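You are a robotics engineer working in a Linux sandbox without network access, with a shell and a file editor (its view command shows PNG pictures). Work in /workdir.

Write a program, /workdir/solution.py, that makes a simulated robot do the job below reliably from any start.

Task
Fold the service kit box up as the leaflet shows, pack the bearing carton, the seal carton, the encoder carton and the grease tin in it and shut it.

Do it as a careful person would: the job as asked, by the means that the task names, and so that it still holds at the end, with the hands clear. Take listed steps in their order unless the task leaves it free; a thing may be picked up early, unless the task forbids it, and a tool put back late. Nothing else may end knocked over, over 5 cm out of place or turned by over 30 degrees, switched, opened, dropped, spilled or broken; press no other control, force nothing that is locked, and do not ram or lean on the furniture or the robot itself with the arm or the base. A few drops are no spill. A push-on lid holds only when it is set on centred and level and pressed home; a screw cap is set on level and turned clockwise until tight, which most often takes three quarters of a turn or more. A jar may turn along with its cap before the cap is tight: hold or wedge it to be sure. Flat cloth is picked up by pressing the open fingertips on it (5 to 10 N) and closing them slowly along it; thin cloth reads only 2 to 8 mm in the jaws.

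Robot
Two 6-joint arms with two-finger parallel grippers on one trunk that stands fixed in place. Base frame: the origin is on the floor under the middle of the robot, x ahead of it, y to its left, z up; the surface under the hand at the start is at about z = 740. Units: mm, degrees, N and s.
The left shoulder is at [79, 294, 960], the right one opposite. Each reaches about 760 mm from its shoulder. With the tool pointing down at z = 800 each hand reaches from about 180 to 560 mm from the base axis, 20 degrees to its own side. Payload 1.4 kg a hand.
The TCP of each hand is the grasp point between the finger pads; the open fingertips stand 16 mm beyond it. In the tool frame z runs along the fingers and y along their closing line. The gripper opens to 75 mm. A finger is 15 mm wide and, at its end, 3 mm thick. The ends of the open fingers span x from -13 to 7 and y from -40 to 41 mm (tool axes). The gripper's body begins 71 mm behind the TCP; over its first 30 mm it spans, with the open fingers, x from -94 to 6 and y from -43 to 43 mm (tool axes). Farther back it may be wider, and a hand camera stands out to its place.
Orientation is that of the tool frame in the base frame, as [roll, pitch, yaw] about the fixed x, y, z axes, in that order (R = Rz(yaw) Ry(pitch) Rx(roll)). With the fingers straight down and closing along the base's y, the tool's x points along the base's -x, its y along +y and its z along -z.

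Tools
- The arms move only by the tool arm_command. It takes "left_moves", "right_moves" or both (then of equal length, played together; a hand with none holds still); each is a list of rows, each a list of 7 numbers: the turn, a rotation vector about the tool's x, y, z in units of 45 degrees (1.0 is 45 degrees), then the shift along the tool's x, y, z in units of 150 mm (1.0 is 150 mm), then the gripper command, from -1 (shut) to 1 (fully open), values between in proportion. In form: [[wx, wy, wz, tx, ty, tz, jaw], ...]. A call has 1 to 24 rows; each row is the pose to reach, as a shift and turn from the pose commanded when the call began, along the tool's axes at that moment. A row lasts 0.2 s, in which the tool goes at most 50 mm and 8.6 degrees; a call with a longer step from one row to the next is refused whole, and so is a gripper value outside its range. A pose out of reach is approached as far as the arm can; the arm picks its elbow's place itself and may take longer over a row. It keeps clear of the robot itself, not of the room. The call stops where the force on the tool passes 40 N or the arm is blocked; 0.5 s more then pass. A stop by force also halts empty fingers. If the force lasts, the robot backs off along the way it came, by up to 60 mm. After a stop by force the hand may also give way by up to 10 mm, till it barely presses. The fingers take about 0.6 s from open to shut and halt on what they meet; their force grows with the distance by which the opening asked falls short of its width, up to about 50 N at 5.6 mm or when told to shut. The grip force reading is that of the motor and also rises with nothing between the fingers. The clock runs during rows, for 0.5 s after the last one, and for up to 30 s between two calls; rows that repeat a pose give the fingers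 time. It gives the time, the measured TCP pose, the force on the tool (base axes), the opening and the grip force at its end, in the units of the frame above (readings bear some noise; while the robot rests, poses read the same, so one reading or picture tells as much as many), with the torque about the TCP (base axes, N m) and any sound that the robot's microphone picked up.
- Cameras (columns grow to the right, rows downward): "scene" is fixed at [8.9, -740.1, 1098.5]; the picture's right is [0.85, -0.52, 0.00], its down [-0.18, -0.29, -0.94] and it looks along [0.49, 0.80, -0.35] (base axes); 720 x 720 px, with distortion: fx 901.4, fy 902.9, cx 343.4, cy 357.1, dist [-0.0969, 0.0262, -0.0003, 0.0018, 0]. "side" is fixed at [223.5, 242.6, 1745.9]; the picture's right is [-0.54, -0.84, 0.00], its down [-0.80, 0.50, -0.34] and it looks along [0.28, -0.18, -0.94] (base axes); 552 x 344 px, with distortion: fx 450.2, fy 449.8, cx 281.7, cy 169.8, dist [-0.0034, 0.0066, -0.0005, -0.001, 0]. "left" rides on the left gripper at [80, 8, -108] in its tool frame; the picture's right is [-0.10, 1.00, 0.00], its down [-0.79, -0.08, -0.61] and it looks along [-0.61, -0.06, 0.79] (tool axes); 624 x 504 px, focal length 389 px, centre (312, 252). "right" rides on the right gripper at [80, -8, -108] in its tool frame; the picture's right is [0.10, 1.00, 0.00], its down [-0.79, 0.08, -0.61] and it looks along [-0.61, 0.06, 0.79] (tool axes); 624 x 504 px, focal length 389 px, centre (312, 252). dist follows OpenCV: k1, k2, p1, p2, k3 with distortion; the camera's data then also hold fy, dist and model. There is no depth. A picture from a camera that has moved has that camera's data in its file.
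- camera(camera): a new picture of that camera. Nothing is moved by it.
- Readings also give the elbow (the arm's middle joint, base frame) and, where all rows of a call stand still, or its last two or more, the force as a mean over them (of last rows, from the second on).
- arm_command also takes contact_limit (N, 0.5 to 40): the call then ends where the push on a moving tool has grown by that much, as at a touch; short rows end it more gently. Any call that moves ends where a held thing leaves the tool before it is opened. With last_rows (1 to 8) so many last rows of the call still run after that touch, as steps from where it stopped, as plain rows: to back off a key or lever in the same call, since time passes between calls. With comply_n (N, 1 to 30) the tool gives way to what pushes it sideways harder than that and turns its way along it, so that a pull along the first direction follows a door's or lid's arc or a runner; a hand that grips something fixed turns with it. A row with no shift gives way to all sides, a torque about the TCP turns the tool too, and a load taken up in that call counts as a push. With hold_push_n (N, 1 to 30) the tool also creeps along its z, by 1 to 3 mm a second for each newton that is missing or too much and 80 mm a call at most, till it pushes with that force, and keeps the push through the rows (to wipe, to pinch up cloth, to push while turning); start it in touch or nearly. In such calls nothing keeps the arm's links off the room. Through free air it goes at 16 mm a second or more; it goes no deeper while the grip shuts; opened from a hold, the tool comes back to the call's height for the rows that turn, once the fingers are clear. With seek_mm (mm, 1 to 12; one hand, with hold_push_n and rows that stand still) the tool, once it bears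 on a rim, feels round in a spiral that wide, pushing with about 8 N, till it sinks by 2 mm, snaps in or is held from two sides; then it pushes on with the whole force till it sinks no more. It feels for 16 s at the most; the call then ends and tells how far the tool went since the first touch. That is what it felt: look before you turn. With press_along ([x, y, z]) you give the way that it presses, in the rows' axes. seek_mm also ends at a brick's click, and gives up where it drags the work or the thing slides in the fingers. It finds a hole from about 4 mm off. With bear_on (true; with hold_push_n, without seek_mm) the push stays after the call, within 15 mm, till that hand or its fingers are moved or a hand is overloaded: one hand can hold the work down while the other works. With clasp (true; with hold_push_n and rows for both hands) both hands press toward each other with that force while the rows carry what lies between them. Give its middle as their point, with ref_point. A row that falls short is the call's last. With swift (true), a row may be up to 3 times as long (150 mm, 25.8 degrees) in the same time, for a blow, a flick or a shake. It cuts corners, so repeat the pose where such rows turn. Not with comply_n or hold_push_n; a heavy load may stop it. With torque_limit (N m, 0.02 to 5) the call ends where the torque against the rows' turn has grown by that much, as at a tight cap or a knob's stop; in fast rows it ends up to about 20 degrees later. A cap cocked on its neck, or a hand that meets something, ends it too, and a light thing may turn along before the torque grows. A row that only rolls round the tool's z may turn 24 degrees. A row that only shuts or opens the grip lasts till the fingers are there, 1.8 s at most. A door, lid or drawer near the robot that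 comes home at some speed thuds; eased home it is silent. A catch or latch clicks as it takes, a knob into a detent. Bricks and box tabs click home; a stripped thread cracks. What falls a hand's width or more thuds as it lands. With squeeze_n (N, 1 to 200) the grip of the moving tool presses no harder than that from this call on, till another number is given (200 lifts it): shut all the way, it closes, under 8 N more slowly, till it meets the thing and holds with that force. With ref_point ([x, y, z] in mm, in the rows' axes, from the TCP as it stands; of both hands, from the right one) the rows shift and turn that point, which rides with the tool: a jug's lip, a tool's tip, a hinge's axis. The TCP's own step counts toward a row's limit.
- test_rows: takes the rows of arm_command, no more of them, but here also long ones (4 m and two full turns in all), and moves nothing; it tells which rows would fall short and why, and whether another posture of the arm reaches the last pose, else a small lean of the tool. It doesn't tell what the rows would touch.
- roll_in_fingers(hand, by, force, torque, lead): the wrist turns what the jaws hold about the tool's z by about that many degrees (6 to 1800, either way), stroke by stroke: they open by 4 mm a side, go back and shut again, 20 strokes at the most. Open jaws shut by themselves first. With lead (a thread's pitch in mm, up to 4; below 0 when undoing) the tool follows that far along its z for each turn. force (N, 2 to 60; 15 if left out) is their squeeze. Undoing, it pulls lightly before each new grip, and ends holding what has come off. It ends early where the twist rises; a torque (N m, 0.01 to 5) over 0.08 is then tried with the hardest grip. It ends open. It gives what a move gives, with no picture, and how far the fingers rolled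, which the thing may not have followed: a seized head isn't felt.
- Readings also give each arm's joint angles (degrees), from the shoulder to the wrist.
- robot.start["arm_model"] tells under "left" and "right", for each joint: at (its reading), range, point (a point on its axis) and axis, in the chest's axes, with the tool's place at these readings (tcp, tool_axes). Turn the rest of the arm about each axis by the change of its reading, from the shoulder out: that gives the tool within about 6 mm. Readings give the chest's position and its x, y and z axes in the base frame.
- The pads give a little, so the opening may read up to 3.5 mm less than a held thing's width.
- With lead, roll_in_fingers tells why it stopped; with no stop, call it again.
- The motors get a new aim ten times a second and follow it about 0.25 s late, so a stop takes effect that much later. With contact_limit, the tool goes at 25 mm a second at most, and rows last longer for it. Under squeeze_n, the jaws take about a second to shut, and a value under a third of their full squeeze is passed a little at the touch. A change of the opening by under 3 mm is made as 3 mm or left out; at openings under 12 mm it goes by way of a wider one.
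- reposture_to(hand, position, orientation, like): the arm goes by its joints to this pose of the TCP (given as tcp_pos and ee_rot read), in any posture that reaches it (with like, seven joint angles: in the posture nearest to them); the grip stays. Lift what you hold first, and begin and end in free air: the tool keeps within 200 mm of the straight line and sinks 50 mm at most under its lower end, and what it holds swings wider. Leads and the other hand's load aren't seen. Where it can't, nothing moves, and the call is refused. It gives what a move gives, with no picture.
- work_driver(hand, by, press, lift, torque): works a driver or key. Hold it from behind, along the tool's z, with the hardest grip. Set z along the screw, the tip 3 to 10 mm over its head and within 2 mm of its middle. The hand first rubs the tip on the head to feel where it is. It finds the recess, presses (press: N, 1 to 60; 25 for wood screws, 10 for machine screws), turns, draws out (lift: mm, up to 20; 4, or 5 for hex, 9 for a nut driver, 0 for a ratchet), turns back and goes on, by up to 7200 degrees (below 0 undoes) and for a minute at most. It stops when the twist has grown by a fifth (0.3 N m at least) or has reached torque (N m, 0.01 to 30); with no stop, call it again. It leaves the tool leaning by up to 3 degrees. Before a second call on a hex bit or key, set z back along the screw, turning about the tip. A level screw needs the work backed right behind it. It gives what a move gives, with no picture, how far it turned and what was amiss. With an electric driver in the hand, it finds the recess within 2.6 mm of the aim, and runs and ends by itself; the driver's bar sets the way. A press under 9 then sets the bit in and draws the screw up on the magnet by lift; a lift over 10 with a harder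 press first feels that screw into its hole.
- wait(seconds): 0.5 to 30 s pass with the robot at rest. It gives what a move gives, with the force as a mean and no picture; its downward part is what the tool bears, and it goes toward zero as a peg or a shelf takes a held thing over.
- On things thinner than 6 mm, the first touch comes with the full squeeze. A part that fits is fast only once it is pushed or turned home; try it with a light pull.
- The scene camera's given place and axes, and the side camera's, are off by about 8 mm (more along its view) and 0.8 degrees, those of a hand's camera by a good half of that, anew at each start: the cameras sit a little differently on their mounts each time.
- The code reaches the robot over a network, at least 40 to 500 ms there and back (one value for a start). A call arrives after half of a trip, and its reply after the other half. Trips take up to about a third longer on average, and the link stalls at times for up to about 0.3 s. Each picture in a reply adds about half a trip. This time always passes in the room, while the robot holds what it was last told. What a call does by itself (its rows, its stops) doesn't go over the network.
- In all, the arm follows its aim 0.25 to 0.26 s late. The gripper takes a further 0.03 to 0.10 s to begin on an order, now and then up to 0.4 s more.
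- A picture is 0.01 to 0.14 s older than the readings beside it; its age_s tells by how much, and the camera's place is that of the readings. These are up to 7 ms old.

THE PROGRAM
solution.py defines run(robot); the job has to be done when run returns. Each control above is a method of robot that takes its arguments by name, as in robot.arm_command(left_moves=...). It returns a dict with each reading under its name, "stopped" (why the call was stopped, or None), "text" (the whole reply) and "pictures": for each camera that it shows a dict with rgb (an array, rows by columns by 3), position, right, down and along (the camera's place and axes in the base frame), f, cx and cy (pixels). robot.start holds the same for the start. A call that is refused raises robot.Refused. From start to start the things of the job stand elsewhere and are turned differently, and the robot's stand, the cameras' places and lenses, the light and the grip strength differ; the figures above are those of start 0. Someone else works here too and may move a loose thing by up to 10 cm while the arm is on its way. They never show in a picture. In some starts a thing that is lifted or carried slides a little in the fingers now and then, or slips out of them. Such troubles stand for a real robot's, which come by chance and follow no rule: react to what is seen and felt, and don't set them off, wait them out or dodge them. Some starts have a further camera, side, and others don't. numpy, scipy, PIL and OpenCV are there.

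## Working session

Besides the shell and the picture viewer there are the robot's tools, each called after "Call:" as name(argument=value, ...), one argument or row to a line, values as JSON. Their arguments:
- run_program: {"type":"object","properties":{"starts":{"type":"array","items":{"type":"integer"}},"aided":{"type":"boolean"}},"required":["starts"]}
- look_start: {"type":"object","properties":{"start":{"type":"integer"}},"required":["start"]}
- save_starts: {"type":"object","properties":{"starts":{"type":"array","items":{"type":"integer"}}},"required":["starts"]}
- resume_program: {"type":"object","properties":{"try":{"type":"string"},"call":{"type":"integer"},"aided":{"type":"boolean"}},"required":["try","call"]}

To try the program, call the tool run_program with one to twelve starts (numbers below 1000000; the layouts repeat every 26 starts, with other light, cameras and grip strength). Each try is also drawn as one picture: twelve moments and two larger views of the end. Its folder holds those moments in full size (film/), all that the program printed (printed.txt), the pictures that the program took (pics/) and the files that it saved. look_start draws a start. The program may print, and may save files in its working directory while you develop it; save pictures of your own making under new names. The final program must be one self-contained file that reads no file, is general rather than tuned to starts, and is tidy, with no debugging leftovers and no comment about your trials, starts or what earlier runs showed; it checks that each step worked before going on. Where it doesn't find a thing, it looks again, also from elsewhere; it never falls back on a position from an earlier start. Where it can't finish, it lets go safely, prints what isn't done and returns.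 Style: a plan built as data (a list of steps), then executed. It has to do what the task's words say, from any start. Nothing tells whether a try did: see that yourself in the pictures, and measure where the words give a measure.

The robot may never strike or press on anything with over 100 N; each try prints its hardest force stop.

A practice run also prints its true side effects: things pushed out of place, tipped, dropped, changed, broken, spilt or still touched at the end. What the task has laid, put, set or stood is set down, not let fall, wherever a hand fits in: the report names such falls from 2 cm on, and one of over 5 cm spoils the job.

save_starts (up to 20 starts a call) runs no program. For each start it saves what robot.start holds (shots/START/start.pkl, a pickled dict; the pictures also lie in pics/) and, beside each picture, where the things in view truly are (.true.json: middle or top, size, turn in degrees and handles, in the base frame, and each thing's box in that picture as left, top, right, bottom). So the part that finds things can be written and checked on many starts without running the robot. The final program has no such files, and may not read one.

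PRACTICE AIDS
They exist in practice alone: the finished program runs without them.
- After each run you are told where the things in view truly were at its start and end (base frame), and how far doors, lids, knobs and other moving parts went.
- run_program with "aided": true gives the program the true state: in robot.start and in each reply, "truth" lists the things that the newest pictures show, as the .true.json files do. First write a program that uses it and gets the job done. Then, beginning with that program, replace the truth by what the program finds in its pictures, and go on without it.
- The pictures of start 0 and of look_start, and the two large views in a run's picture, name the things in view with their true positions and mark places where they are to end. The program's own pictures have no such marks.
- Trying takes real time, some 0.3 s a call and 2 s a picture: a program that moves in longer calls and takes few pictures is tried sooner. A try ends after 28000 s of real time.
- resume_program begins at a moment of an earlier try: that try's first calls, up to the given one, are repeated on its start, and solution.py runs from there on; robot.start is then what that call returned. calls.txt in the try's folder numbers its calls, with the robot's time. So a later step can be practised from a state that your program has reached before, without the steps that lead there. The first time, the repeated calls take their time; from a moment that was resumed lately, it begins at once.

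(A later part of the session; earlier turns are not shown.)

```bash
cd /workdir/dev; cat p1b_shape.py p6_plan.py p7a_slide.py
```

```text
# ------------------------------------------------------ the robot's shape
# The arm is a string of balls. Finger and hand balls are given as x, (y,) z, radius in the tool frame.

TIP_BALLS = np.array([(1, 13, 2), (3, 3, 3), (-12, 4, 3), (2, -8, 4), (-22, -6, 4)], float)
FINGER_BALLS = np.array([(1, -19, 5), (-1, -31, 7), (-4, -46, 10), (-36, -18, 5), (-52, -30, 6),
                         (-70, -42, 7), (-87, -48, 8), (-22, -30, 7), (-30, -46, 10), (-55, -48, 9)], float)
HAND_BALLS = np.array([(x, y, -78, 14) for x in (-80, -56, -32, -8) for y in (-30, 0, 30)]
                      + [(-44, 0, z, 32) for z in (-112, -140, -168)]
                      + [(15, 0, -128, 10), (48, 0, -128, 10), (84, 0, -124, 22)], float)
JAW_BALLS = np.array([(x, s, z, r) for group in (TIP_BALLS, FINGER_BALLS) for x, z, r in group for s in (-1, 1)])
RADII = np.r_[JAW_BALLS[:, 3], HAND_BALLS[:, 3], [36] * 3, [30] * 2, [38], [31] * 6, [40] * 2, [35] * 6]
TIPS, FINGERS, HAND, UPPER = np.s_[:10], np.s_[10:30], np.s_[:51], np.s_[-8:]
BEYOND_TIPS, BEYOND_FINGERS, BELOW_ELBOW = np.s_[10:], np.s_[30:], np.s_[:54]
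OUTERMOST = np.r_[2, 3, 14, 15, 22, 23, 30, 32, 33, 35, 36, 38, 39, 41:59]


def balls(hand, q, jaw):
    places, spins, tcp, axes = chain(hand, q)
    shoulder, elbow, knuckle, wrist = (places[..., k, :] for k in (1, 2, 3, 4))
    out = -spins[..., 4, :]
    crank = elbow + rot(EZ, q[..., 0]) @ rot(EY, q[..., 1] + q[..., 2] - 90) @ vec(60, 0, 60)
    tool = np.broadcast_to(np.vstack([JAW_BALLS, HAND_BALLS])[:, :3], q.shape[:-1] + (48, 3)).copy()
    tool[..., :30, 1] *= np.asarray(jaw)[..., None] / 2 + JAW_BALLS[:, 3]
    arm = [wrist + d * out for d in (10, 42, 72)] + [wrist + 60 * out + s * (knuckle - wrist - 60 * out) for s in (0.35, 0.7)]
    arm += [knuckle + s * (crank - knuckle) for s in np.arange(7) / 7] + [crank]
    arm += [elbow + s * (shoulder - elbow) for s in np.arange(7) / 6]
    return np.concatenate([tool @ np.swapaxes(axes, -1, -2) + tcp[..., None, :], np.stack(arm, -2)], -2)


def ball_gaps(a, b, part_a=np.s_[:], part_b=np.s_[:]):
    """The narrowest gap between two strings of balls."""
    a, b = a[..., part_a, :].astype(np.float32), b[..., part_b, :].astype(np.float32)
    squares = (a * a).sum(-1)[..., None] + (b * b).sum(-1)[..., None, :] - 2 * a @ np.swapaxes(b, -1, -2)
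    return (np.sqrt(np.maximum(squares, 0)) - (RADII[part_a, None] + RADII[part_b]).astype(np.float32)).min((-1, -2))


def trunk_gap(points):
    """The gap to the space that the robot keeps free round its stand."""
    front = np.where(np.arange(len(RADII)) < len(JAW_BALLS), 176, 160)[BELOW_ELBOW]
    ahead, above = points[..., BELOW_ELBOW, 0] - front, points[..., BELOW_ELBOW, 2] - 920
    return (np.hypot(np.maximum(ahead, 0), np.maximum(above, 0)) - RADII[BELOW_ELBOW]).min(-1)


# ---------------------------------------------------------------- planning

@dataclass
class Block:
    """Something in the room that the arms keep clear of."""
    centre: np.ndarray
    axes: np.ndarray
    half: np.ndarray

    def gaps(self, points):
        beyond = np.maximum(np.abs((points - self.centre) @ self.axes) - self.half, 0)
        return np.sqrt((beyond * beyond).sum(-1))


def panel_blocks(box, without=()):
    blocks = []
    for name, (r, t) in list(box.frames().items())[1:]:
        low, high = PANELS[name].outline.min(0), PANELS[name].outline.max(0)
        if name not in without:
            blocks.append(Block(r @ (low + high) / 2 + t, r, (high - low + CARD * EZ) / 2))
    return blocks


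@dataclass
class Way:
    """One way for a hand to do its part: the poses it passes, and how unwelcome the way is."""
    hand: str
    goals: list
    cost: float = 0.0
    detail: object = None
    balls: np.ndarray = None


def unease(gap, scale=8.0):
    """Small where there is room to spare, and prohibitive where there is none."""
    return np.exp(-np.maximum(gap, 0) / scale) * 3 + (gap < 0) * (10 - gap)


PROHIBITIVE = 10.0
REST = {"left": vec(5, 8, 88, 80, 0, 0), "right": vec(-5, 8, 88, 80, 0, 0)}


def other(hand):
    return HANDS[1 - HANDS.index(hand)]


def self_unease(told):
    return unease(trunk_gap(told) - 6) + unease(ball_gaps(told, told, HAND, UPPER) - 10)


def room_unease(points, blocks, part=BEYOND_TIPS):
    points, radii = points[..., part, :], RADII[part]
    gaps = points[..., 2] - TABLE
    for block in blocks:
        gaps = np.minimum(gaps, block.gaps(points))
    return unease((gaps - radii).min(-1) - 2, 5.0)


def off_table(points, edge):
    """Whether a fingertip that is to bear on the table is beyond its edge."""
    return ((points[..., TIPS, 2] < TABLE + 8) & (points[..., TIPS, 0] < edge + 4)).any((-1, -2))


def strain(arm, goals):
    """How near the joints come to their ends, and the arm to being blocked, over a row of goals."""
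    slack, turns, give = arm.demands(goals)
    room = np.minimum(joint_room(slack + turns), joint_room(slack)).min(-1)
    return unease(room - 3, 6.0) + unease(1.22 * MOST_GIVE - give.max(-1), 20.0), slack + turns


def stacked(ways):
    return Goal.stack([Goal.stack(w.goals) for w in ways])


def rank(body, ways, blocks, edge, most=300):
    """The ways that are in reach and clear of everything, the best first."""
    ranked = []
    for hand in HANDS:
        own = [w for w in ways if w.hand == hand]
        if not own:
            continue
        goals = stacked(own)
        cost, told = strain(body.arms[hand], goals)
        cost += [w.cost for w in own]
        keep = np.array([k for k in np.argsort(cost)[:2 * most] if cost[k] < PROHIBITIVE], int)
        if len(keep):
            points = [balls(hand, q[keep], goals.jaw[keep]) for q in (told, inverse(hand, goals.tcp, goals.axes))]
            cost = cost[keep] + self_unease(points[0]).max(1) + room_unease(points[1], blocks).max(1)
            cost += PROHIBITIVE * off_table(points[1], edge)
            ranked += [replace(own[k], cost=c, balls=np.concatenate([p, q]))
                       for k, c, p, q in zip(keep, cost, *points) if c < PROHIBITIVE]
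    return sorted(ranked, key=lambda w: w.cost)[:most]


def strain_elsewhere(arm, ways, box, places):
    """The least strain on an arm if the box, and its ways with it, lay at each of the places (x, y, yaw)."""
    own = [w for w in ways if w.hand == arm.name]
    own = own[::len(own) // 60 | 1]
    goals, costs = stacked(own), []
    for part in np.array_split(places, len(places) // 60 + 1):
        turn = rot(EZ, part[:, 2] - box.yaw)[:, None, None]
        point = apply(turn, goals.point - vec(*box.centre, 0)) + (part * (1, 1, 0))[:, None, None]
        moved = Goal(point, turn @ goals.axes, goals.jaw, goals.offset, apply(turn, goals.force), apply(turn, goals.moment))
        costs.append((strain(arm, moved)[0] + [w.cost for w in own]).min(1))
    return np.concatenate(costs)


def best_pair(workers, helpers, extra):
    """The two ways, one for each hand, that go together best."""
    best, lowest = None, np.inf
    for worker in workers:
        costs = np.array([worker.cost + w.cost + extra(worker, w) if w.hand != worker.hand else np.inf for w in helpers])
        able = np.nonzero(costs < min(lowest, PROHIBITIVE))[0]
        if len(able):
            theirs = np.array([helpers[k].balls for k in able])
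            gaps = np.min([ball_gaps(own, theirs, OUTERMOST, OUTERMOST) for own in worker.balls], (0, 2))
            costs = costs[able] + unease(gaps - 10, 12.0)
            if costs.min() < min(lowest, PROHIBITIVE):
                helper, lowest = helpers[able[costs.argmin()]], costs.min()
                best = replace(worker, cost=lowest - helper.cost), helper
    if best is None:
        raise Trouble("the two hands do not both get there")
    return best


def route(body, hand, end, jaw, blocks):
    """Joint angles to pass on a clear way to `end`, or None."""
    arm, idle = body.arms[hand], body.arms[other(hand)]
    start, chance = inverse(hand, *arm.commanded), np.random.default_rng(0)
    still = balls(idle.name, np.array([idle.q, inverse(idle.name, *idle.commanded)]), vec(idle.jaw, idle.jaw))

    def trouble(q):
        told, true = balls(hand, q, jaw), balls(hand, q + arm.error[:6], jaw) + arm.error[6:9]
        crowding = unease(ball_gaps(told[..., None, :, :], still, OUTERMOST, OUTERMOST).min(-1) - 12)
        return self_unease(told) + crowding + room_unease(true, blocks, np.s_[:])

    def excess(q):
        """Only near its ends may the way be as tight as they are."""
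        allowed = 1.5
        for tight, pose in zip(trouble(np.array([start, end])), (start, end)):
            near = np.linalg.norm(forward(hand, q)[0] - forward(hand, pose)[0], axis=-1) < 25
            allowed = np.maximum(allowed, (tight + 0.5) * near)
        return trouble(q) - allowed

    raised = lambda q, by: q + by * vec(0, -1, 0.1, 0.9, 0, 0)
    tries = [[(start, end)], [(raised(start, a), raised(end, b)) for a, b in product((6, 12, 20, 30), repeat=2)]]
    for spread in (8, 12, 25, 40):
        tries.append([tuple(raised(q, 14) + chance.normal(0, spread, 6) * (0.7, 0.5, 0.6, 0.8, 0.7, 1) for q in (start, end))
                      for _ in range(30)])
    for vias in tries:
        corners = np.clip([(start, *via, end) for via in vias], JOINT_LOW + 1, JOINT_HIGH - 1)
        worst = excess(np.linspace(corners[:, :-1], corners[:, 1:], 12, axis=2)).max((1, 2))
        length = np.abs(np.diff(corners, axis=1)).max(2).sum(1)
        for k in np.argsort(worst + length / 60):
            if worst[k] <= 0 and excess(np.linspace(corners[k, :-1], corners[k, 1:], 60, axis=1)).max() <= 0.3:
                return [q for q, before in zip(corners[k, 1:], corners[k]) if np.abs(q - before).max() > 0.1] or [end]
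    return None


# --------------------------------------------------------- sliding the box

def carried(goal, box, there):
    """A goal that has moved with the box."""
    turn = rot(EZ, there.yaw - box.yaw)
    return replace(goal, point=there.at(0, 0) + turn @ (goal.point - box.at(0, 0)), axes=turn @ goal.axes)


HANDLES = {"side+": (-35, 0, 35), "side-": (-35, 0, 35), "wing+": (225,), "wing-": (225,), "flap": (0,)}


def slide(job, goal):
    """Take the box by a panel that stands up, and slide it to a place or a part of the way."""
    box = job.box
    walls = {n: places for n, places in HANDLES.items() if box.angles[n] > 55 and ("side" in n or box.angles["back"] < 5)}
    grips = job.plan(hold_ways(box, walls), box, walls) if walls else []
    for share in (1, 0.6, 0.3):
        there = box.toward(goal, share)
        later = lambda w: [carried(g, box, b) for g in w.goals for b in (box.toward(there, 0.5), there)]
        ways = [replace(w, goals=w.goals + later(w), cost=w.cost + 2 * ("side" not in w.detail.name)) for w in grips]
        ways = rank(job.body, ways, list(job.things.values()), job.edge)
        if ways:
            break
    else:
        raise Trouble("the box cannot be slid")
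    way, hand = ways[0], ways[0].hand
    job.note("slide", hand, way.detail.name, way.detail.stance, "%.1f" % way.cost)
    job.rest(other(hand))
    hold(job, way)
    end = wall_grip(way.detail, there, 0, UPRIGHT).shifted(-job.miss(hand, wall_grip(way.detail, job.box, 0, UPRIGHT)))
    job.move(hand, end, step=15, turn=3)
    release(job, hand, end.shifted(job.aim(hand, end, 2.5)))
    job.belief.expect_place(there, 10)
    job.look(hand)


def crowding(job, box, there):
    """How unwelcome a place for the box is, for the table's edge and what stands in the way."""
    def overlaps(b):
        points = b.outline()
        gaps = [t.gaps(points * LEVEL + (TABLE + 2) * EZ).min() for t in job.things.values() if not box.holds(t.centre)]
        return np.array(gaps)

    fixed = np.array([name not in CELLS for name, t in job.things.items() if not box.holds(t.centre)])
    least = np.min([overlaps(box.toward(there, share)) for share in (0.25, 0.5, 0.75, 1)], 0)
    struck = least < np.minimum(overlaps(box) - 1, np.where(fixed, 25, 8))
    points = there.outline()
    overhang = min(there.centre[0] - 65, points[:, 0].mean() - 70) < job.edge or points[:, 0].min() < 175
    return (struck * np.where(fixed, PROHIBITIVE, 1.5)).sum() + PROHIBITIVE * overhang


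GOOD_ENOUGH = 4.5


def effort(job, step, box):
    """The chosen ways for a step, and their cost."""
    try:
        ways = step.choose(job, box)
    except Trouble:
        return 2 * PROHIBITIVE, None
    return sum(w.cost for w in ways), ways


def rough_effort(job, step, box, places):
    """A quick estimate of a step's cost with the box at each of the places."""
    workers, helpers = step.workers(job, box), step.helpers(job, box)
    costs = [strain_elsewhere(job.arms[h], workers, box, places) for h in HANDS]
    if helpers:
        costs = [c + strain_elsewhere(job.arms[other(h)], helpers, box, places) for c, h in zip(costs, HANDS)]
    return np.minimum(*costs)


def better_place(job, steps, present):
    """A place for the box that suits the next step, and if it can be those after it."""
    box = job.box
    if all(box.angles[name] < 55 for name in HANDLES):
        return None
    places = np.array(list(product(range(330, 520, 25), range(-160, 161, 40), np.arange(-45, 46, 15) + 180 * round(box.yaw / 180))), float)
    boxes = [replace(box, centre=p[:2], yaw=p[2]) for p in places]
    extra = np.array([crowding(job, box, b) + box.distance(b) / 250 for b in boxes])
    keep = np.nonzero(extra < PROHIBITIVE)[0]
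    rough, later = rough_effort(job, steps[0], box, places[keep]), steps[0].outcome(box)
    keep, rough = keep[rough < PROHIBITIVE], rough[rough < PROHIBITIVE]
    if not len(keep):
        return None
    for step in steps[1:4]:
        extra[keep] += 0.3 * np.minimum(rough_effort(job, step, later, places[keep]), 2 * GOOD_ENOUGH)
        later = step.outcome(later)
    best, lowest, tried = None, np.inf, []
    for k in keep[np.argsort(rough + extra[keep])]:
        if len(tried) >= (8 if best else 25):
            break
        if all(boxes[k].distance(b) > 45 for b in tried):
            tried.append(boxes[k])
            cost = effort(job, steps[0], boxes[k])[0]
            if cost < min(0.75 * present, PROHIBITIVE) and cost + extra[k] < lowest:
                best, lowest = boxes[k], cost + extra[k]
    return best


def arrange(job, steps):
    """Ways for the first of the steps. The box is slid to a better place first if they are awkward."""
    cost, ways = effort(job, steps[0], job.box)
    for allowed in steps[0].comfort + vec(0, 2, 4, 5):
        there = better_place(job, steps, cost) if cost > allowed else None
        if there is None:
            break
        job.note("awkward", steps[0], "%.1f" % cost, "to", there.centre, there.yaw)
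        slide(job, there)
        cost, ways = effort(job, steps[0], job.box)
    if ways is None:
        raise Trouble("it is out of reach")
    job.note("==", steps[0], [(w.hand, getattr(w.detail, "stance", None) or str(w.detail)[-24:], round(float(w.cost), 1)) for w in ways])
    job.make_room(ways[-1])
    return ways
```

```bash
cd /workdir/dev; cat p7b_fold.py p7c_hem.py
```

```text
# ------------------------------------------------- the sides, wings and flap

STARTED = 30.0


def flap_of(name):
    """How far a panel's edge is from its crease, and the places along the crease where it can be worked."""
    return {"side": (WALL, (-55, -28, 0, 28, 55)), "wing": (43.8, (205, 228, 250)), "flap": (44.4, (-30, 0, 30))}[name[:4]]


def over_foot(crease, foot, height, roll=0.0):
    return Goal(foot + height * crease.up, crease.axes(roll), OPEN, crease.inner_tip(OPEN))


class Lift(Step):
    """One hand holds the blank down, the other takes a panel's edge up."""

    @staticmethod
    def path(crease, begin, end):
        """The outer finger's pad pushes on the edge, and its friction takes the edge along."""
        length = flap_of(crease.name)[0]

        def goal(angle, pushing):
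            force = crease_moment(crease.name, angle) / length * crease.ray(angle + 90) * (angle > begin)
            if begin < 8:
                point, roll = crease.point + length * crease.ray(angle) - 1.5 * crease.ray(angle + 90), angle * 0.4 - 6
                force = force - 12 * crease.ray(angle) + 2 * crease.up
            else:
                below = min(length * sind(begin) - 3, 14)
                point, roll = crease.point + length * crease.ray(angle) - below * crease.up, angle * 0.1 - 5
                force = force - (9 * crease.ray(angle) if angle > begin else 4 * crease.out)
            return Goal(point, crease.axes(roll), OPEN, crease.outer_tip(OPEN), force * pushing)

        return [goal(begin, 0).shifted(11 * crease.out)] + [goal(angle, 1) for angle in np.linspace(begin, end, 7)]

    def workers(self, job, box):
        ways = []
        for hand, crease, cost in stances(box, self.name, flap_of(self.name)[1]):
            path = self.path(crease, 0, 55)
            ways.append(Way(hand, [path[0].shifted(50 * EZ), *path[:2], path[-1], self.path(crease, 15, 80)[-1]], cost, crease))
        return ways

    def helpers(self, job, box):
        outward = np.sign(PANELS[self.name].pivot[0])
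        spots = [(-outward * u, v, 21) for u in (15, 65) for v in (-55, -20, 20, 55)]
        return pin_ways(box, spots, -13 * outward * box.axes[:, 0])

    def mismatch(self, worker, helper):
        return ((helper.detail[1] - worker.detail.stance[0]) / 45) ** 2

    def act(self, job, worker, helper):
        hand, down = worker.hand, pin(job, helper)
        job.approach(worker)
        for _ in range(5):
            if self.done(job):
                break
            begin, crease = job.box.angles[self.name], worker.detail.on(job.box)
            end, weight = (55, -4 * EZ) if begin < 8 else (80, 0 * EZ)
            beside, *path = self.path(crease, begin, end)
            shift = job.aim(hand, beside.shifted(6 * EZ)) * LEVEL
            job.move(hand, beside.shifted(shift, force=weight), path[0].shifted(shift, force=weight - 3 * crease.out), step=8)
            job.note("touch", hand, crease)
            pressed = replace(path[0], force=path[0].force * LEVEL + weight)
            for part, angle in (([pressed] + path[:4], (begin + end) / 2), (path[4:], end), (path[-1:], end)):
                onward = crease.ray(angle + 90)
                shift = shift + 0.8 * onward * np.clip(braced(job, hand, part, shift, down, step=25) @ onward, 0, 15)
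                job.note("up", hand, crease)
            away = replace(worker.goals[0], point=beside.point + 45 * EZ + 10 * crease.out)
            job.follow({hand: [path[-1].slack(), away], helper.hand: [down]}, step=45)
            job.look(hand, folds={self.name: (begin - 5, 90)})
        unpin(job, helper.hand, down)


class Pinch(Step):
    """The inner finger stands on the parent panel. The outer one is squeezed to the panel's
    edge and takes it up as the hand rolls."""
    comfort = 2.2

    @staticmethod
    def path(crease, inside, begin, weight=25.0):
        length, foot, path = flap_of(crease.name)[0], crease.point - inside * crease.out + CARD / 2 * crease.up, []
        below = min(length * sind(begin), 12)
        for angle in np.arange(begin, 90, 6):
            span = crease.point + length * crease.ray(angle) - CARD / 2 * crease.ray(angle + 90) - foot
            width = math.sqrt(span @ span - below ** 2)
            roll = math.degrees(math.atan2(span @ crease.up, span @ crease.out) - math.atan2(below, width))
            lift = crease_moment(crease.name, angle - 0.7 * begin) / length * crease.ray(angle + 90)
            if roll < (32 if begin < 8 else 40):
                path.append(Goal(foot, crease.axes(roll), 0, crease.inner_tip(width), -weight * crease.up, np.cross(span, lift) / 1000))
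        return [replace(path[0], moment=np.cross(12 * crease.out, path[0].force) / 1000)] + path[1:]

    def workers(self, job, box):
        (length, places), ways = flap_of(self.name), []
        for hand, crease, cost in stances(box, self.name, places):
            path = [replace(g, jaw=length + 20) for g in self.path(crease, OPEN - length - 7, 10)]
            ways.append(Way(hand, [over_foot(crease, path[0].point, h, -2.3) for h in (70, 0)] + path[:2] + path[-1:], cost, crease))
        return ways

    def act(self, job, way):
        hand, arm, length = way.hand, job.arms[way.hand], flap_of(self.name)[0]
        job.approach(way)
        for _ in range(5):
            if self.done(job):
                break
            begin, crease = max(job.box.angles[self.name], 0), way.detail.on(job.box)
            foot = self.path(crease, OPEN - length * cosd(begin) - 7, begin)[0].point
            shift = job.aim(hand, over_foot(crease, foot, 8 + length * sind(begin), -2.3)) * LEVEL
            stand = over_foot(crease, foot + shift, 0, -2.3)
            both = replace(stand, force=-13 * crease.up, moment=np.cross(30 * crease.out, -13 * crease.up) / 1000)
            job.move(hand, stand, both, step=12)
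            job.move(hand, replace(both, jaw=0, offset=crease.inner_tip(OPEN - 6)), hold=2, squeeze_n=5)
            job.note("touch", hand, crease)
            if arm.width > length * cosd(begin) + 10:
                path = self.path(crease, arm.width - length * cosd(begin), begin)
                shift = (arm.at(crease.inner_tip(arm.width)) - path[0].point) * LEVEL
                path = [g.shifted(shift) for g in path]
                job.move(hand, path[0])
                job.body.move(hand, *path, turn=8, step=45, squeeze_n=18)
                job.note("roll", hand, crease)
            foot = arm.at(crease.inner_tip(arm.width))
            job.move(hand, replace(over_foot(crease, foot, 0, 15), force=-5 * crease.up), *(over_foot(crease, foot, h) for h in (8, 70)))
            job.look(hand, folds={self.name: (begin - 5, 80)})


@dataclass
class Fold(Step):
    """The inner finger stands on the parent panel. The jaws close on a panel that has been started, first on its
    edge and then on its outer face, so that their opening sets its angle. It goes no farther than `limit`."""
    limit: float = 172.0
    comfort = 1.4

    @staticmethod
    def path(crease, inside, begin, end):
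        length, foot, path = flap_of(crease.name)[0], crease.point - inside * crease.out + CARD / 2 * crease.up, []
        for angle in np.linspace(begin, end, 9):
            roll = np.interp(angle, (begin, max(begin + 35, 110), 150, 172), (0, 38, 38, 30))
            line, face = crease.ray(roll), crease.ray(angle - 90)
            width = ((crease.point - foot) @ face + CARD / 2) / (line @ face) + 1.5 * sind(roll)
            if angle - roll < 90:
                width = (crease.point + length * crease.ray(angle) + CARD / 2 * face - foot) @ line
            width, (weight, pull) = min(width, OPEN), (20, 3) if angle < 115 else (16, 5)
            path.append(Goal(foot, crease.axes(roll), width - 1.5, crease.inner_tip(width), -weight * crease.up - pull * crease.out))
        return path

    def reach_in(self, angle):
        """How far inside the crease the inner finger can stand while the outer one clears the panel's edge."""
        return min(OPEN - 8 - flap_of(self.name)[0] * cosd(angle), 48)

    def workers(self, job, box):
        ways = []
        for hand, crease, cost in stances(box, self.name, flap_of(self.name)[1]):
            first, last = (self.path(crease, self.reach_in(begin), begin, min(self.limit, 150)) for begin in (35, 75))
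            ways.append(Way(hand, [over_foot(crease, first[0].point, 70), first[0], first[5], first[-1], last[0], last[-1]], cost, crease))
        return ways

    def act(self, job, way):
        hand, arm, end = way.hand, job.arms[way.hand], min(overfold(self.angle), self.limit)
        job.approach(way)
        for _ in range(4):
            begin, crease = job.box.angles[self.name], way.detail.on(job.box)
            if begin > self.angle - 4:
                break
            inside = self.reach_in(begin)
            until = end if inside > 42 else min(end, 135)
            foot = self.path(crease, inside, begin, until)[0].point
            shift = job.aim(hand, over_foot(crease, foot, flap_of(self.name)[0] * sind(begin) + 8)) * LEVEL
            stand = over_foot(crease, foot + shift, 0)
            job.move(hand, stand, replace(stand, force=-10 * crease.up), step=15, hold=1)
            landed = arm.at(stand.offset)
            path = self.path(crease, (crease.point - landed) @ crease.out, begin, until)
            path = [g.shifted(crease.axis * ((landed - g.point) @ crease.axis)) for g in path]
            job.note("stand", hand, crease)
            back = []
            for part in (path[:1], path[1:3], path[3:5], path[5:7], path[7:]):
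                if not job.body.move(hand, *part, step=20, turn=4, squeeze_n=30):
                    break
                job.note("at w%.1f" % part[-1].jaw, hand, crease)
                back = [replace(part[0], force=0.75 * part[0].force)] + back[:2]
            foot = path[0].point
            job.move(hand, *back, replace(over_foot(crease, foot, 0), force=-4 * crease.up),
                     *(over_foot(crease, foot + 6 * crease.out, height) for height in (10, 75)))
            job.look(hand, folds={self.name: (begin - 5, 110)})
            if until == self.limit and self.done(job):
                break
            if until == end:
                end = min(end + 0.8 * (self.angle - job.box.angles[self.name]) / SPRING_BACK, self.limit)


# ----------------------------------------------------------------- the ears

class Twist(Step):
    """Pinch an ear and twist it in, while the other hand holds the box down."""

    def goal(self, box, grip, angle, jaw):
        """The fingers come down along the crease and lie on both faces of the ear."""
        camera, lean = grip
        crease = Crease(box, self.name, 119 * np.sign(PANELS[self.name].outline[0, 0]))
        down, ray = -np.sign(crease.axis[2]) * crease.axis, crease.ray(angle)
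        axes = np.column_stack([camera * ray, camera * np.cross(down, ray), down]) @ rot(EY, -lean)
        return Goal(crease.point + 40 * ray, axes, jaw)

    def tilted(self, box, tilt):
        side = PANELS[self.name].parent
        return box.folded({side: box.angles[side] + tilt})

    def workers(self, job, box):
        ways = []
        for ahead, tilt, camera, lean in product((0, 25), (0, 8, 16), (1, -1), (-30, -15, 0, 15, 30)):
            begin = box.angles[self.name] + ahead
            turns = (begin, 45 + ahead), (max(begin, 45), 3), (90, 26), (115, 3), (overfold(self.angle), 3)
            goals = [self.goal(self.tilted(box, tilt), (camera, lean), *turn) for turn in turns]
            goals = [goals[0].shifted(65 * EZ), *goals, goals[2].shifted(65 * EZ)]
            ways += [Way(hand, goals, ahead / 60 + tilt / 30 + abs(lean) / 60, ((camera, lean), tilt, ahead)) for hand in HANDS]
        return ways

    def helpers(self, job, box):
        return pin_ways(box, [(u, -np.sign(PANELS[self.name].pivot[1]) * v, 14) for u in (-45, 0, 45) for v in (30, 110, 160)])

    def mismatch(self, worker, helper):
        return np.linalg.norm(helper.goals[-1].point - worker.goals[3].point) / 300

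    def act(self, job, worker, helper):
        hand, (grip, tilt, ahead), end = worker.hand, worker.detail, overfold(self.angle)
        down, side = pin(job, helper), PANELS[self.name].parent
        job.approach(worker)
        for _ in range(3):
            box = job.box
            if box.angles[self.name] > self.angle - 5:
                break
            ahead *= box.angles[self.name] < 45
            begin = box.angles[self.name] + ahead
            at = lambda angle, jaw: self.goal(self.tilted(box, tilt), grip, angle, jaw)
            loose = lambda angle, jaw: replace(at(angle, jaw), point=self.goal(box, grip, angle, jaw).point)
            astride = loose(begin, 45 + ahead)
            shift = job.aim(hand, astride.shifted(34 * EZ))
            job.move(hand, astride.shifted(shift), step=15)
            job.move(hand, astride.shifted(shift, jaw=0), hold=3, squeeze_n=30)
            job.note("  pinched", job.arms[hand].width)
            job.move(hand, *[at(angle, 0) for angle in np.linspace(begin, end, int(end - begin) // 8 + 1)], turn=8.4, hold=12)
            job.note("  twisted", job.arms[hand].width, job.arms[hand].load.round(), job.spy.angles())
            eased = self.angle + 18
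            job.move(hand, *[at(angle, 0) for angle in np.linspace(end, eased, 7)], turn=8.4)
            job.move(hand, at(eased, 26), at(eased, 26), loose(self.angle, 26), loose(self.angle, 26).shifted(65 * EZ))
            job.look(hand, folds={self.name: (-10, 115), side: (box.angles[side] - 6, 95)})
            end += min(0.8 * (self.angle - job.box.angles[self.name]) / SPRING_BACK, 8)
        unpin(job, helper.hand, down)


# ----------------------------------------------------- the rolled front wall
# Its state is the front wall's angle and the curl: the sum of the two creases of its top.
# The first of these is the softer one and bends first.

FRONT_PANELS = ("front", "top", "inner", "side+", "side-", "front ear+", "front ear-")


def curled(box, wall, curl):
    top = min(0.83 * curl, 88)
    return box.folded({"front": wall, "top": top, "inner": curl - top})


class FrontStep(Step):
    """The helping hand holds the floor down behind the working one."""

    def helpers(self, job, box):
        spots = [(u, v, np.clip(800 / (HALF_V - v) + 4, 12, 25)) for u, v in product((-45, -15, 15, 45), (-5, 20, 45))]
        return pin_ways(box, spots, 14 * box.axes[:, 1])

    def mismatch(self, worker, helper):
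        return (helper.detail[1] / 45) ** 2 + ((helper.detail[0] - worker.detail.stance[0]) / 50) ** 2


class Curl(FrontStep):
    """The outer finger's pad pushes on the inner wall's edge and takes it off the table."""

    @staticmethod
    def path(box, crease):
        def goal(curl):
            point = curled(box, curl / 12, curl).on("inner", crease.stance[0], -192.2, -1.5)
            force = 1.4 * crease_moment("top", 0.83 * curl) / 58 * crease.ray(curl + 90) - 8 * crease.ray(curl) + 2 * EZ * (curl > 0)
            return Goal(point, crease.axes(curl * 0.3 - 6), OPEN, crease.outer_tip(OPEN), force)

        return [goal(0).slack().shifted(11 * crease.out)] + [goal(curl) for curl in np.linspace(0, 72, 7)]

    def touched(self):
        return family("front")

    def workers(self, job, box):
        ways = []
        for hand, crease, cost in stances(box, "front", (-15, 0, 15), (-20, -8, 8, 20, 32)):
            path = self.path(box, crease)
            ways.append(Way(hand, [path[0].shifted(60 * EZ), *path[:2], path[-1]], cost, crease))
        return ways

    def act(self, job, worker, helper):
        hand, down = worker.hand, pin(job, helper)
        job.approach(worker)
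        for _ in range(4):
            if self.done(job):
                break
            crease = worker.detail.on(job.box)
            beside, *path = self.path(job.box, crease)
            shift = job.aim(hand, beside.shifted(6 * EZ)) * LEVEL
            job.move(hand, beside.shifted(shift, force=-4 * EZ), path[0].shifted(shift, force=-4 * EZ - 3 * crease.out), step=8)
            for part in ([replace(path[0], force=path[0].force - 4 * EZ)] + path[:4], path[4:], path[-1:], path[-1:]):
                shift = shift + 0.8 * np.clip(braced(job, hand, part, shift, down, step=25), -20, 20)
                job.note("", hand, crease)
            job.follow({hand: [path[-1].slack().shifted(15 * crease.out), worker.goals[0].shifted(15 * crease.out + 15 * EZ)],
                        helper.hand: [down]}, step=45)
            job.look(hand, folds={"front": (0, 20), "top": (0, 60)})
        unpin(job, helper.hand, down)


class Hoist(FrontStep):
    """Take the inner wall by its faces, curl it over, and draw the front wall up by it."""

    @staticmethod
    def path(box, crease):
        def goal(wall, curl):
            point = curled(box, wall, curl).on("inner", crease.stance[0], -ROLL_V - 30)
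            return Goal(point, crease.axes(np.clip(wall + curl - 90, -58, 10)), 0)

        first = box.angles["front"], box.angles["top"] + box.angles["inner"]
        return [goal(*shape) for shape in (first, (10, 60), (8, 80), (6, 102), (25, 85), (45, 62), (62, 48), (45, 47), (30, 46))]

    def outcome(self, box):
        return curled(box, self.angle, 46)

    def workers(self, job, box):
        ways = []
        for hand, crease, cost in stances(box, "front", (-15, 0, 15), (-20, -8, 8, 20, 32)):
            path = self.path(box, crease)
            goals = [drawn_back(path[0], 60), drawn_back(path[0], 0), path[3], path[6], drawn_back(path[-1], 45)]
            ways.append(Way(hand, goals, cost, crease))
        return ways

    def act(self, job, worker, helper):
        hand, down = worker.hand, pin(job, helper)
        job.approach(worker)
        path = self.path(job.box, worker.detail.on(job.box))
        shift = job.aim(hand, drawn_back(path[0], 35))
        job.move(hand, drawn_back(path[0], 0).shifted(shift), step=20)
        job.move(hand, path[0].shifted(shift), hold=3, squeeze_n=40)
        for part in (path[1:4], path[3:4], path[4:7], path[6:7]):
            shift = shift + 0.8 * np.clip(braced(job, hand, part, shift, down), -20, 20)
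            job.note("", hand, worker.detail)
        job.move(hand, *path[7:], *(drawn_back(path[-1], by) for by in (0, 0, 45)))
        job.look(hand, folds={"front": (0, 50), "top": (20, 60)})
        unpin(job, helper.hand, down)


class Roll(FrontStep):
    """Stand the front wall up, roll its inner wall in over the ears, and press the tabs home."""
    LEAN = -25.0
    # The hand's roll, the outer fingertip's height, the opening, and the inner finger's push.
    CLOSING = ((-62, 33, 73, 0), (-50, 31, 73, 1), (-40, 27, 72, 3), (-31, 24, 69, 6), (-25, 22, 65, 10), (-20, 21, 59, 14),
               (-16, 20, 53, 15), (-13, 20, 47, 16), (-10, 20, 41, 16), (-5, 20, 34, 4), (0, 20, 22, 1), (0, 20, 8, 0))

    @staticmethod
    def raising(box, crease):
        """The outer fingertip stands the front wall up, while the inner one passes over the inner wall."""
        path = []
        for wall in [*np.linspace(np.clip(box.angles["front"], 22, 60), 78, 5), 85, 88]:
            normal, lever = crease.ray(wall + 90), np.interp(wall, (85, 88), (46, 37))
            point = crease.point + lever * crease.ray(wall) - 1.5 * normal
            path.append(Goal(point, crease.axes(-61 - wall / 12), OPEN, crease.outer_tip(OPEN), 0.13 * (wall - 22) * normal))
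        return [path[0].slack().shifted(40 * crease.out)] + path

    def closing(self, crease):
        """The outer fingertip backs the front wall. The hand rolls about it and the jaws close,
        so that the inner pad takes the inner wall's edge round and down over the ears."""
        path = []
        for roll, high, width, press in self.CLOSING:
            outer, axes = crease.point + high * EZ + 3 * crease.out, crease.axes(roll)
            span = axes @ (crease.inner_tip(width) - crease.outer_tip(width))
            path.append(Goal(outer, axes, width, crease.outer_tip(width), -4 * crease.out - press * EZ, np.cross(span, -press * EZ) / 1000))
        return path

    def latching(self, box, crease, jaw, press=0.0):
        """The hand leans over till its body bears on the wall's top."""
        axes, tips, heel = Crease(box, "front", *crease.stance[:2], self.LEAN).axes(0), vec(-5, 0, TIP), vec(-94, 0, -71)
        lever = axes @ (heel - tips)
        return Goal(crease.point + (WALL + 3 - lever[2]) * EZ - 3.5 * crease.out, axes, jaw, tips,
                    -press * EZ, np.cross(lever, -press * EZ) / 1000)

    def touched(self):
        return FRONT_PANELS

    def outcome(self, box):
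        return box.folded({**dict.fromkeys(FRONT_PANELS, 90), "top": 80, "inner": 100})

    def workers(self, job, box):
        ways = []
        for camera, lean, hand in product((1, -1), (-20, -8, 8, 20, 32), HANDS):
            crease = Crease(box, "front", -40 * camera, camera, lean)
            up, close = self.raising(box, crease), self.closing(crease)
            goals = [up[0].shifted(20 * EZ + 15 * crease.out), up[1], up[-2], close[0], close[6], close[-1],
                     self.latching(box, crease, 10, 30), wall_grip(crease, self.outcome(box), 40).shifted(60 * EZ)]
            ways.append(Way(hand, goals, abs(lean) / 60, crease))
        return ways

    def act(self, job, worker, helper):
        hand, down = worker.hand, pin(job, helper)
        job.approach(worker)
        box, crease = job.box, worker.detail.on(job.box)
        start, *path = self.raising(box, crease)
        shift = job.aim(hand, start)
        for goal in path:
            shift = shift + 0.6 * braced(job, hand, [goal], shift, down, step=20)
            job.note("", hand, crease)
        job.ck()
        closing, free = self.closing(crease), shift
        for goal in closing[:-3]:
            paths = {hand: [goal.shifted(shift)], helper.hand: [bracing(down, goal.force)]}
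            gave_way = not job.body.follow(paths, step=15, hold=1, squeeze_n=200) or job.miss(hand, goal)[2] > 9
            job.note("w%.0f" % goal.jaw, hand, crease)
            if gave_way:
                break
            shift = shift + 0.4 * job.miss(hand, goal)
        shift = free
        for goal in closing[-3:]:
            shift = shift + 0.6 * braced(job, hand, [goal], shift, down, step=15, hold=1)
            job.note("w%.0f" % goal.jaw, hand, crease)
        job.ck()
        leant = self.latching(box, crease, 14).shifted(shift + 6 * EZ)
        job.follow({hand: [goal.slack(jaw=14).shifted(shift), leant], helper.hand: [down]})
        job.note("leant", hand, crease)
        job.move(hand, replace(leant, jaw=0), hold=5, squeeze_n=9)
        job.body.sounds.clear()
        for press in (10, 20, 26, 30, 34):
            job.move(hand, self.latching(box, crease, 0, press).shifted(shift * LEVEL), hold=2)
            job.note("p%d" % press, hand, crease)
            if job.body.sounds.count("click") > 1:
                break
        free = self.latching(box, crease, 40).shifted(shift)
        job.move(hand, replace(free, jaw=0), free, free, worker.goals[-1])
        unpin(job, helper.hand, down)
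        job.look(hand)
```

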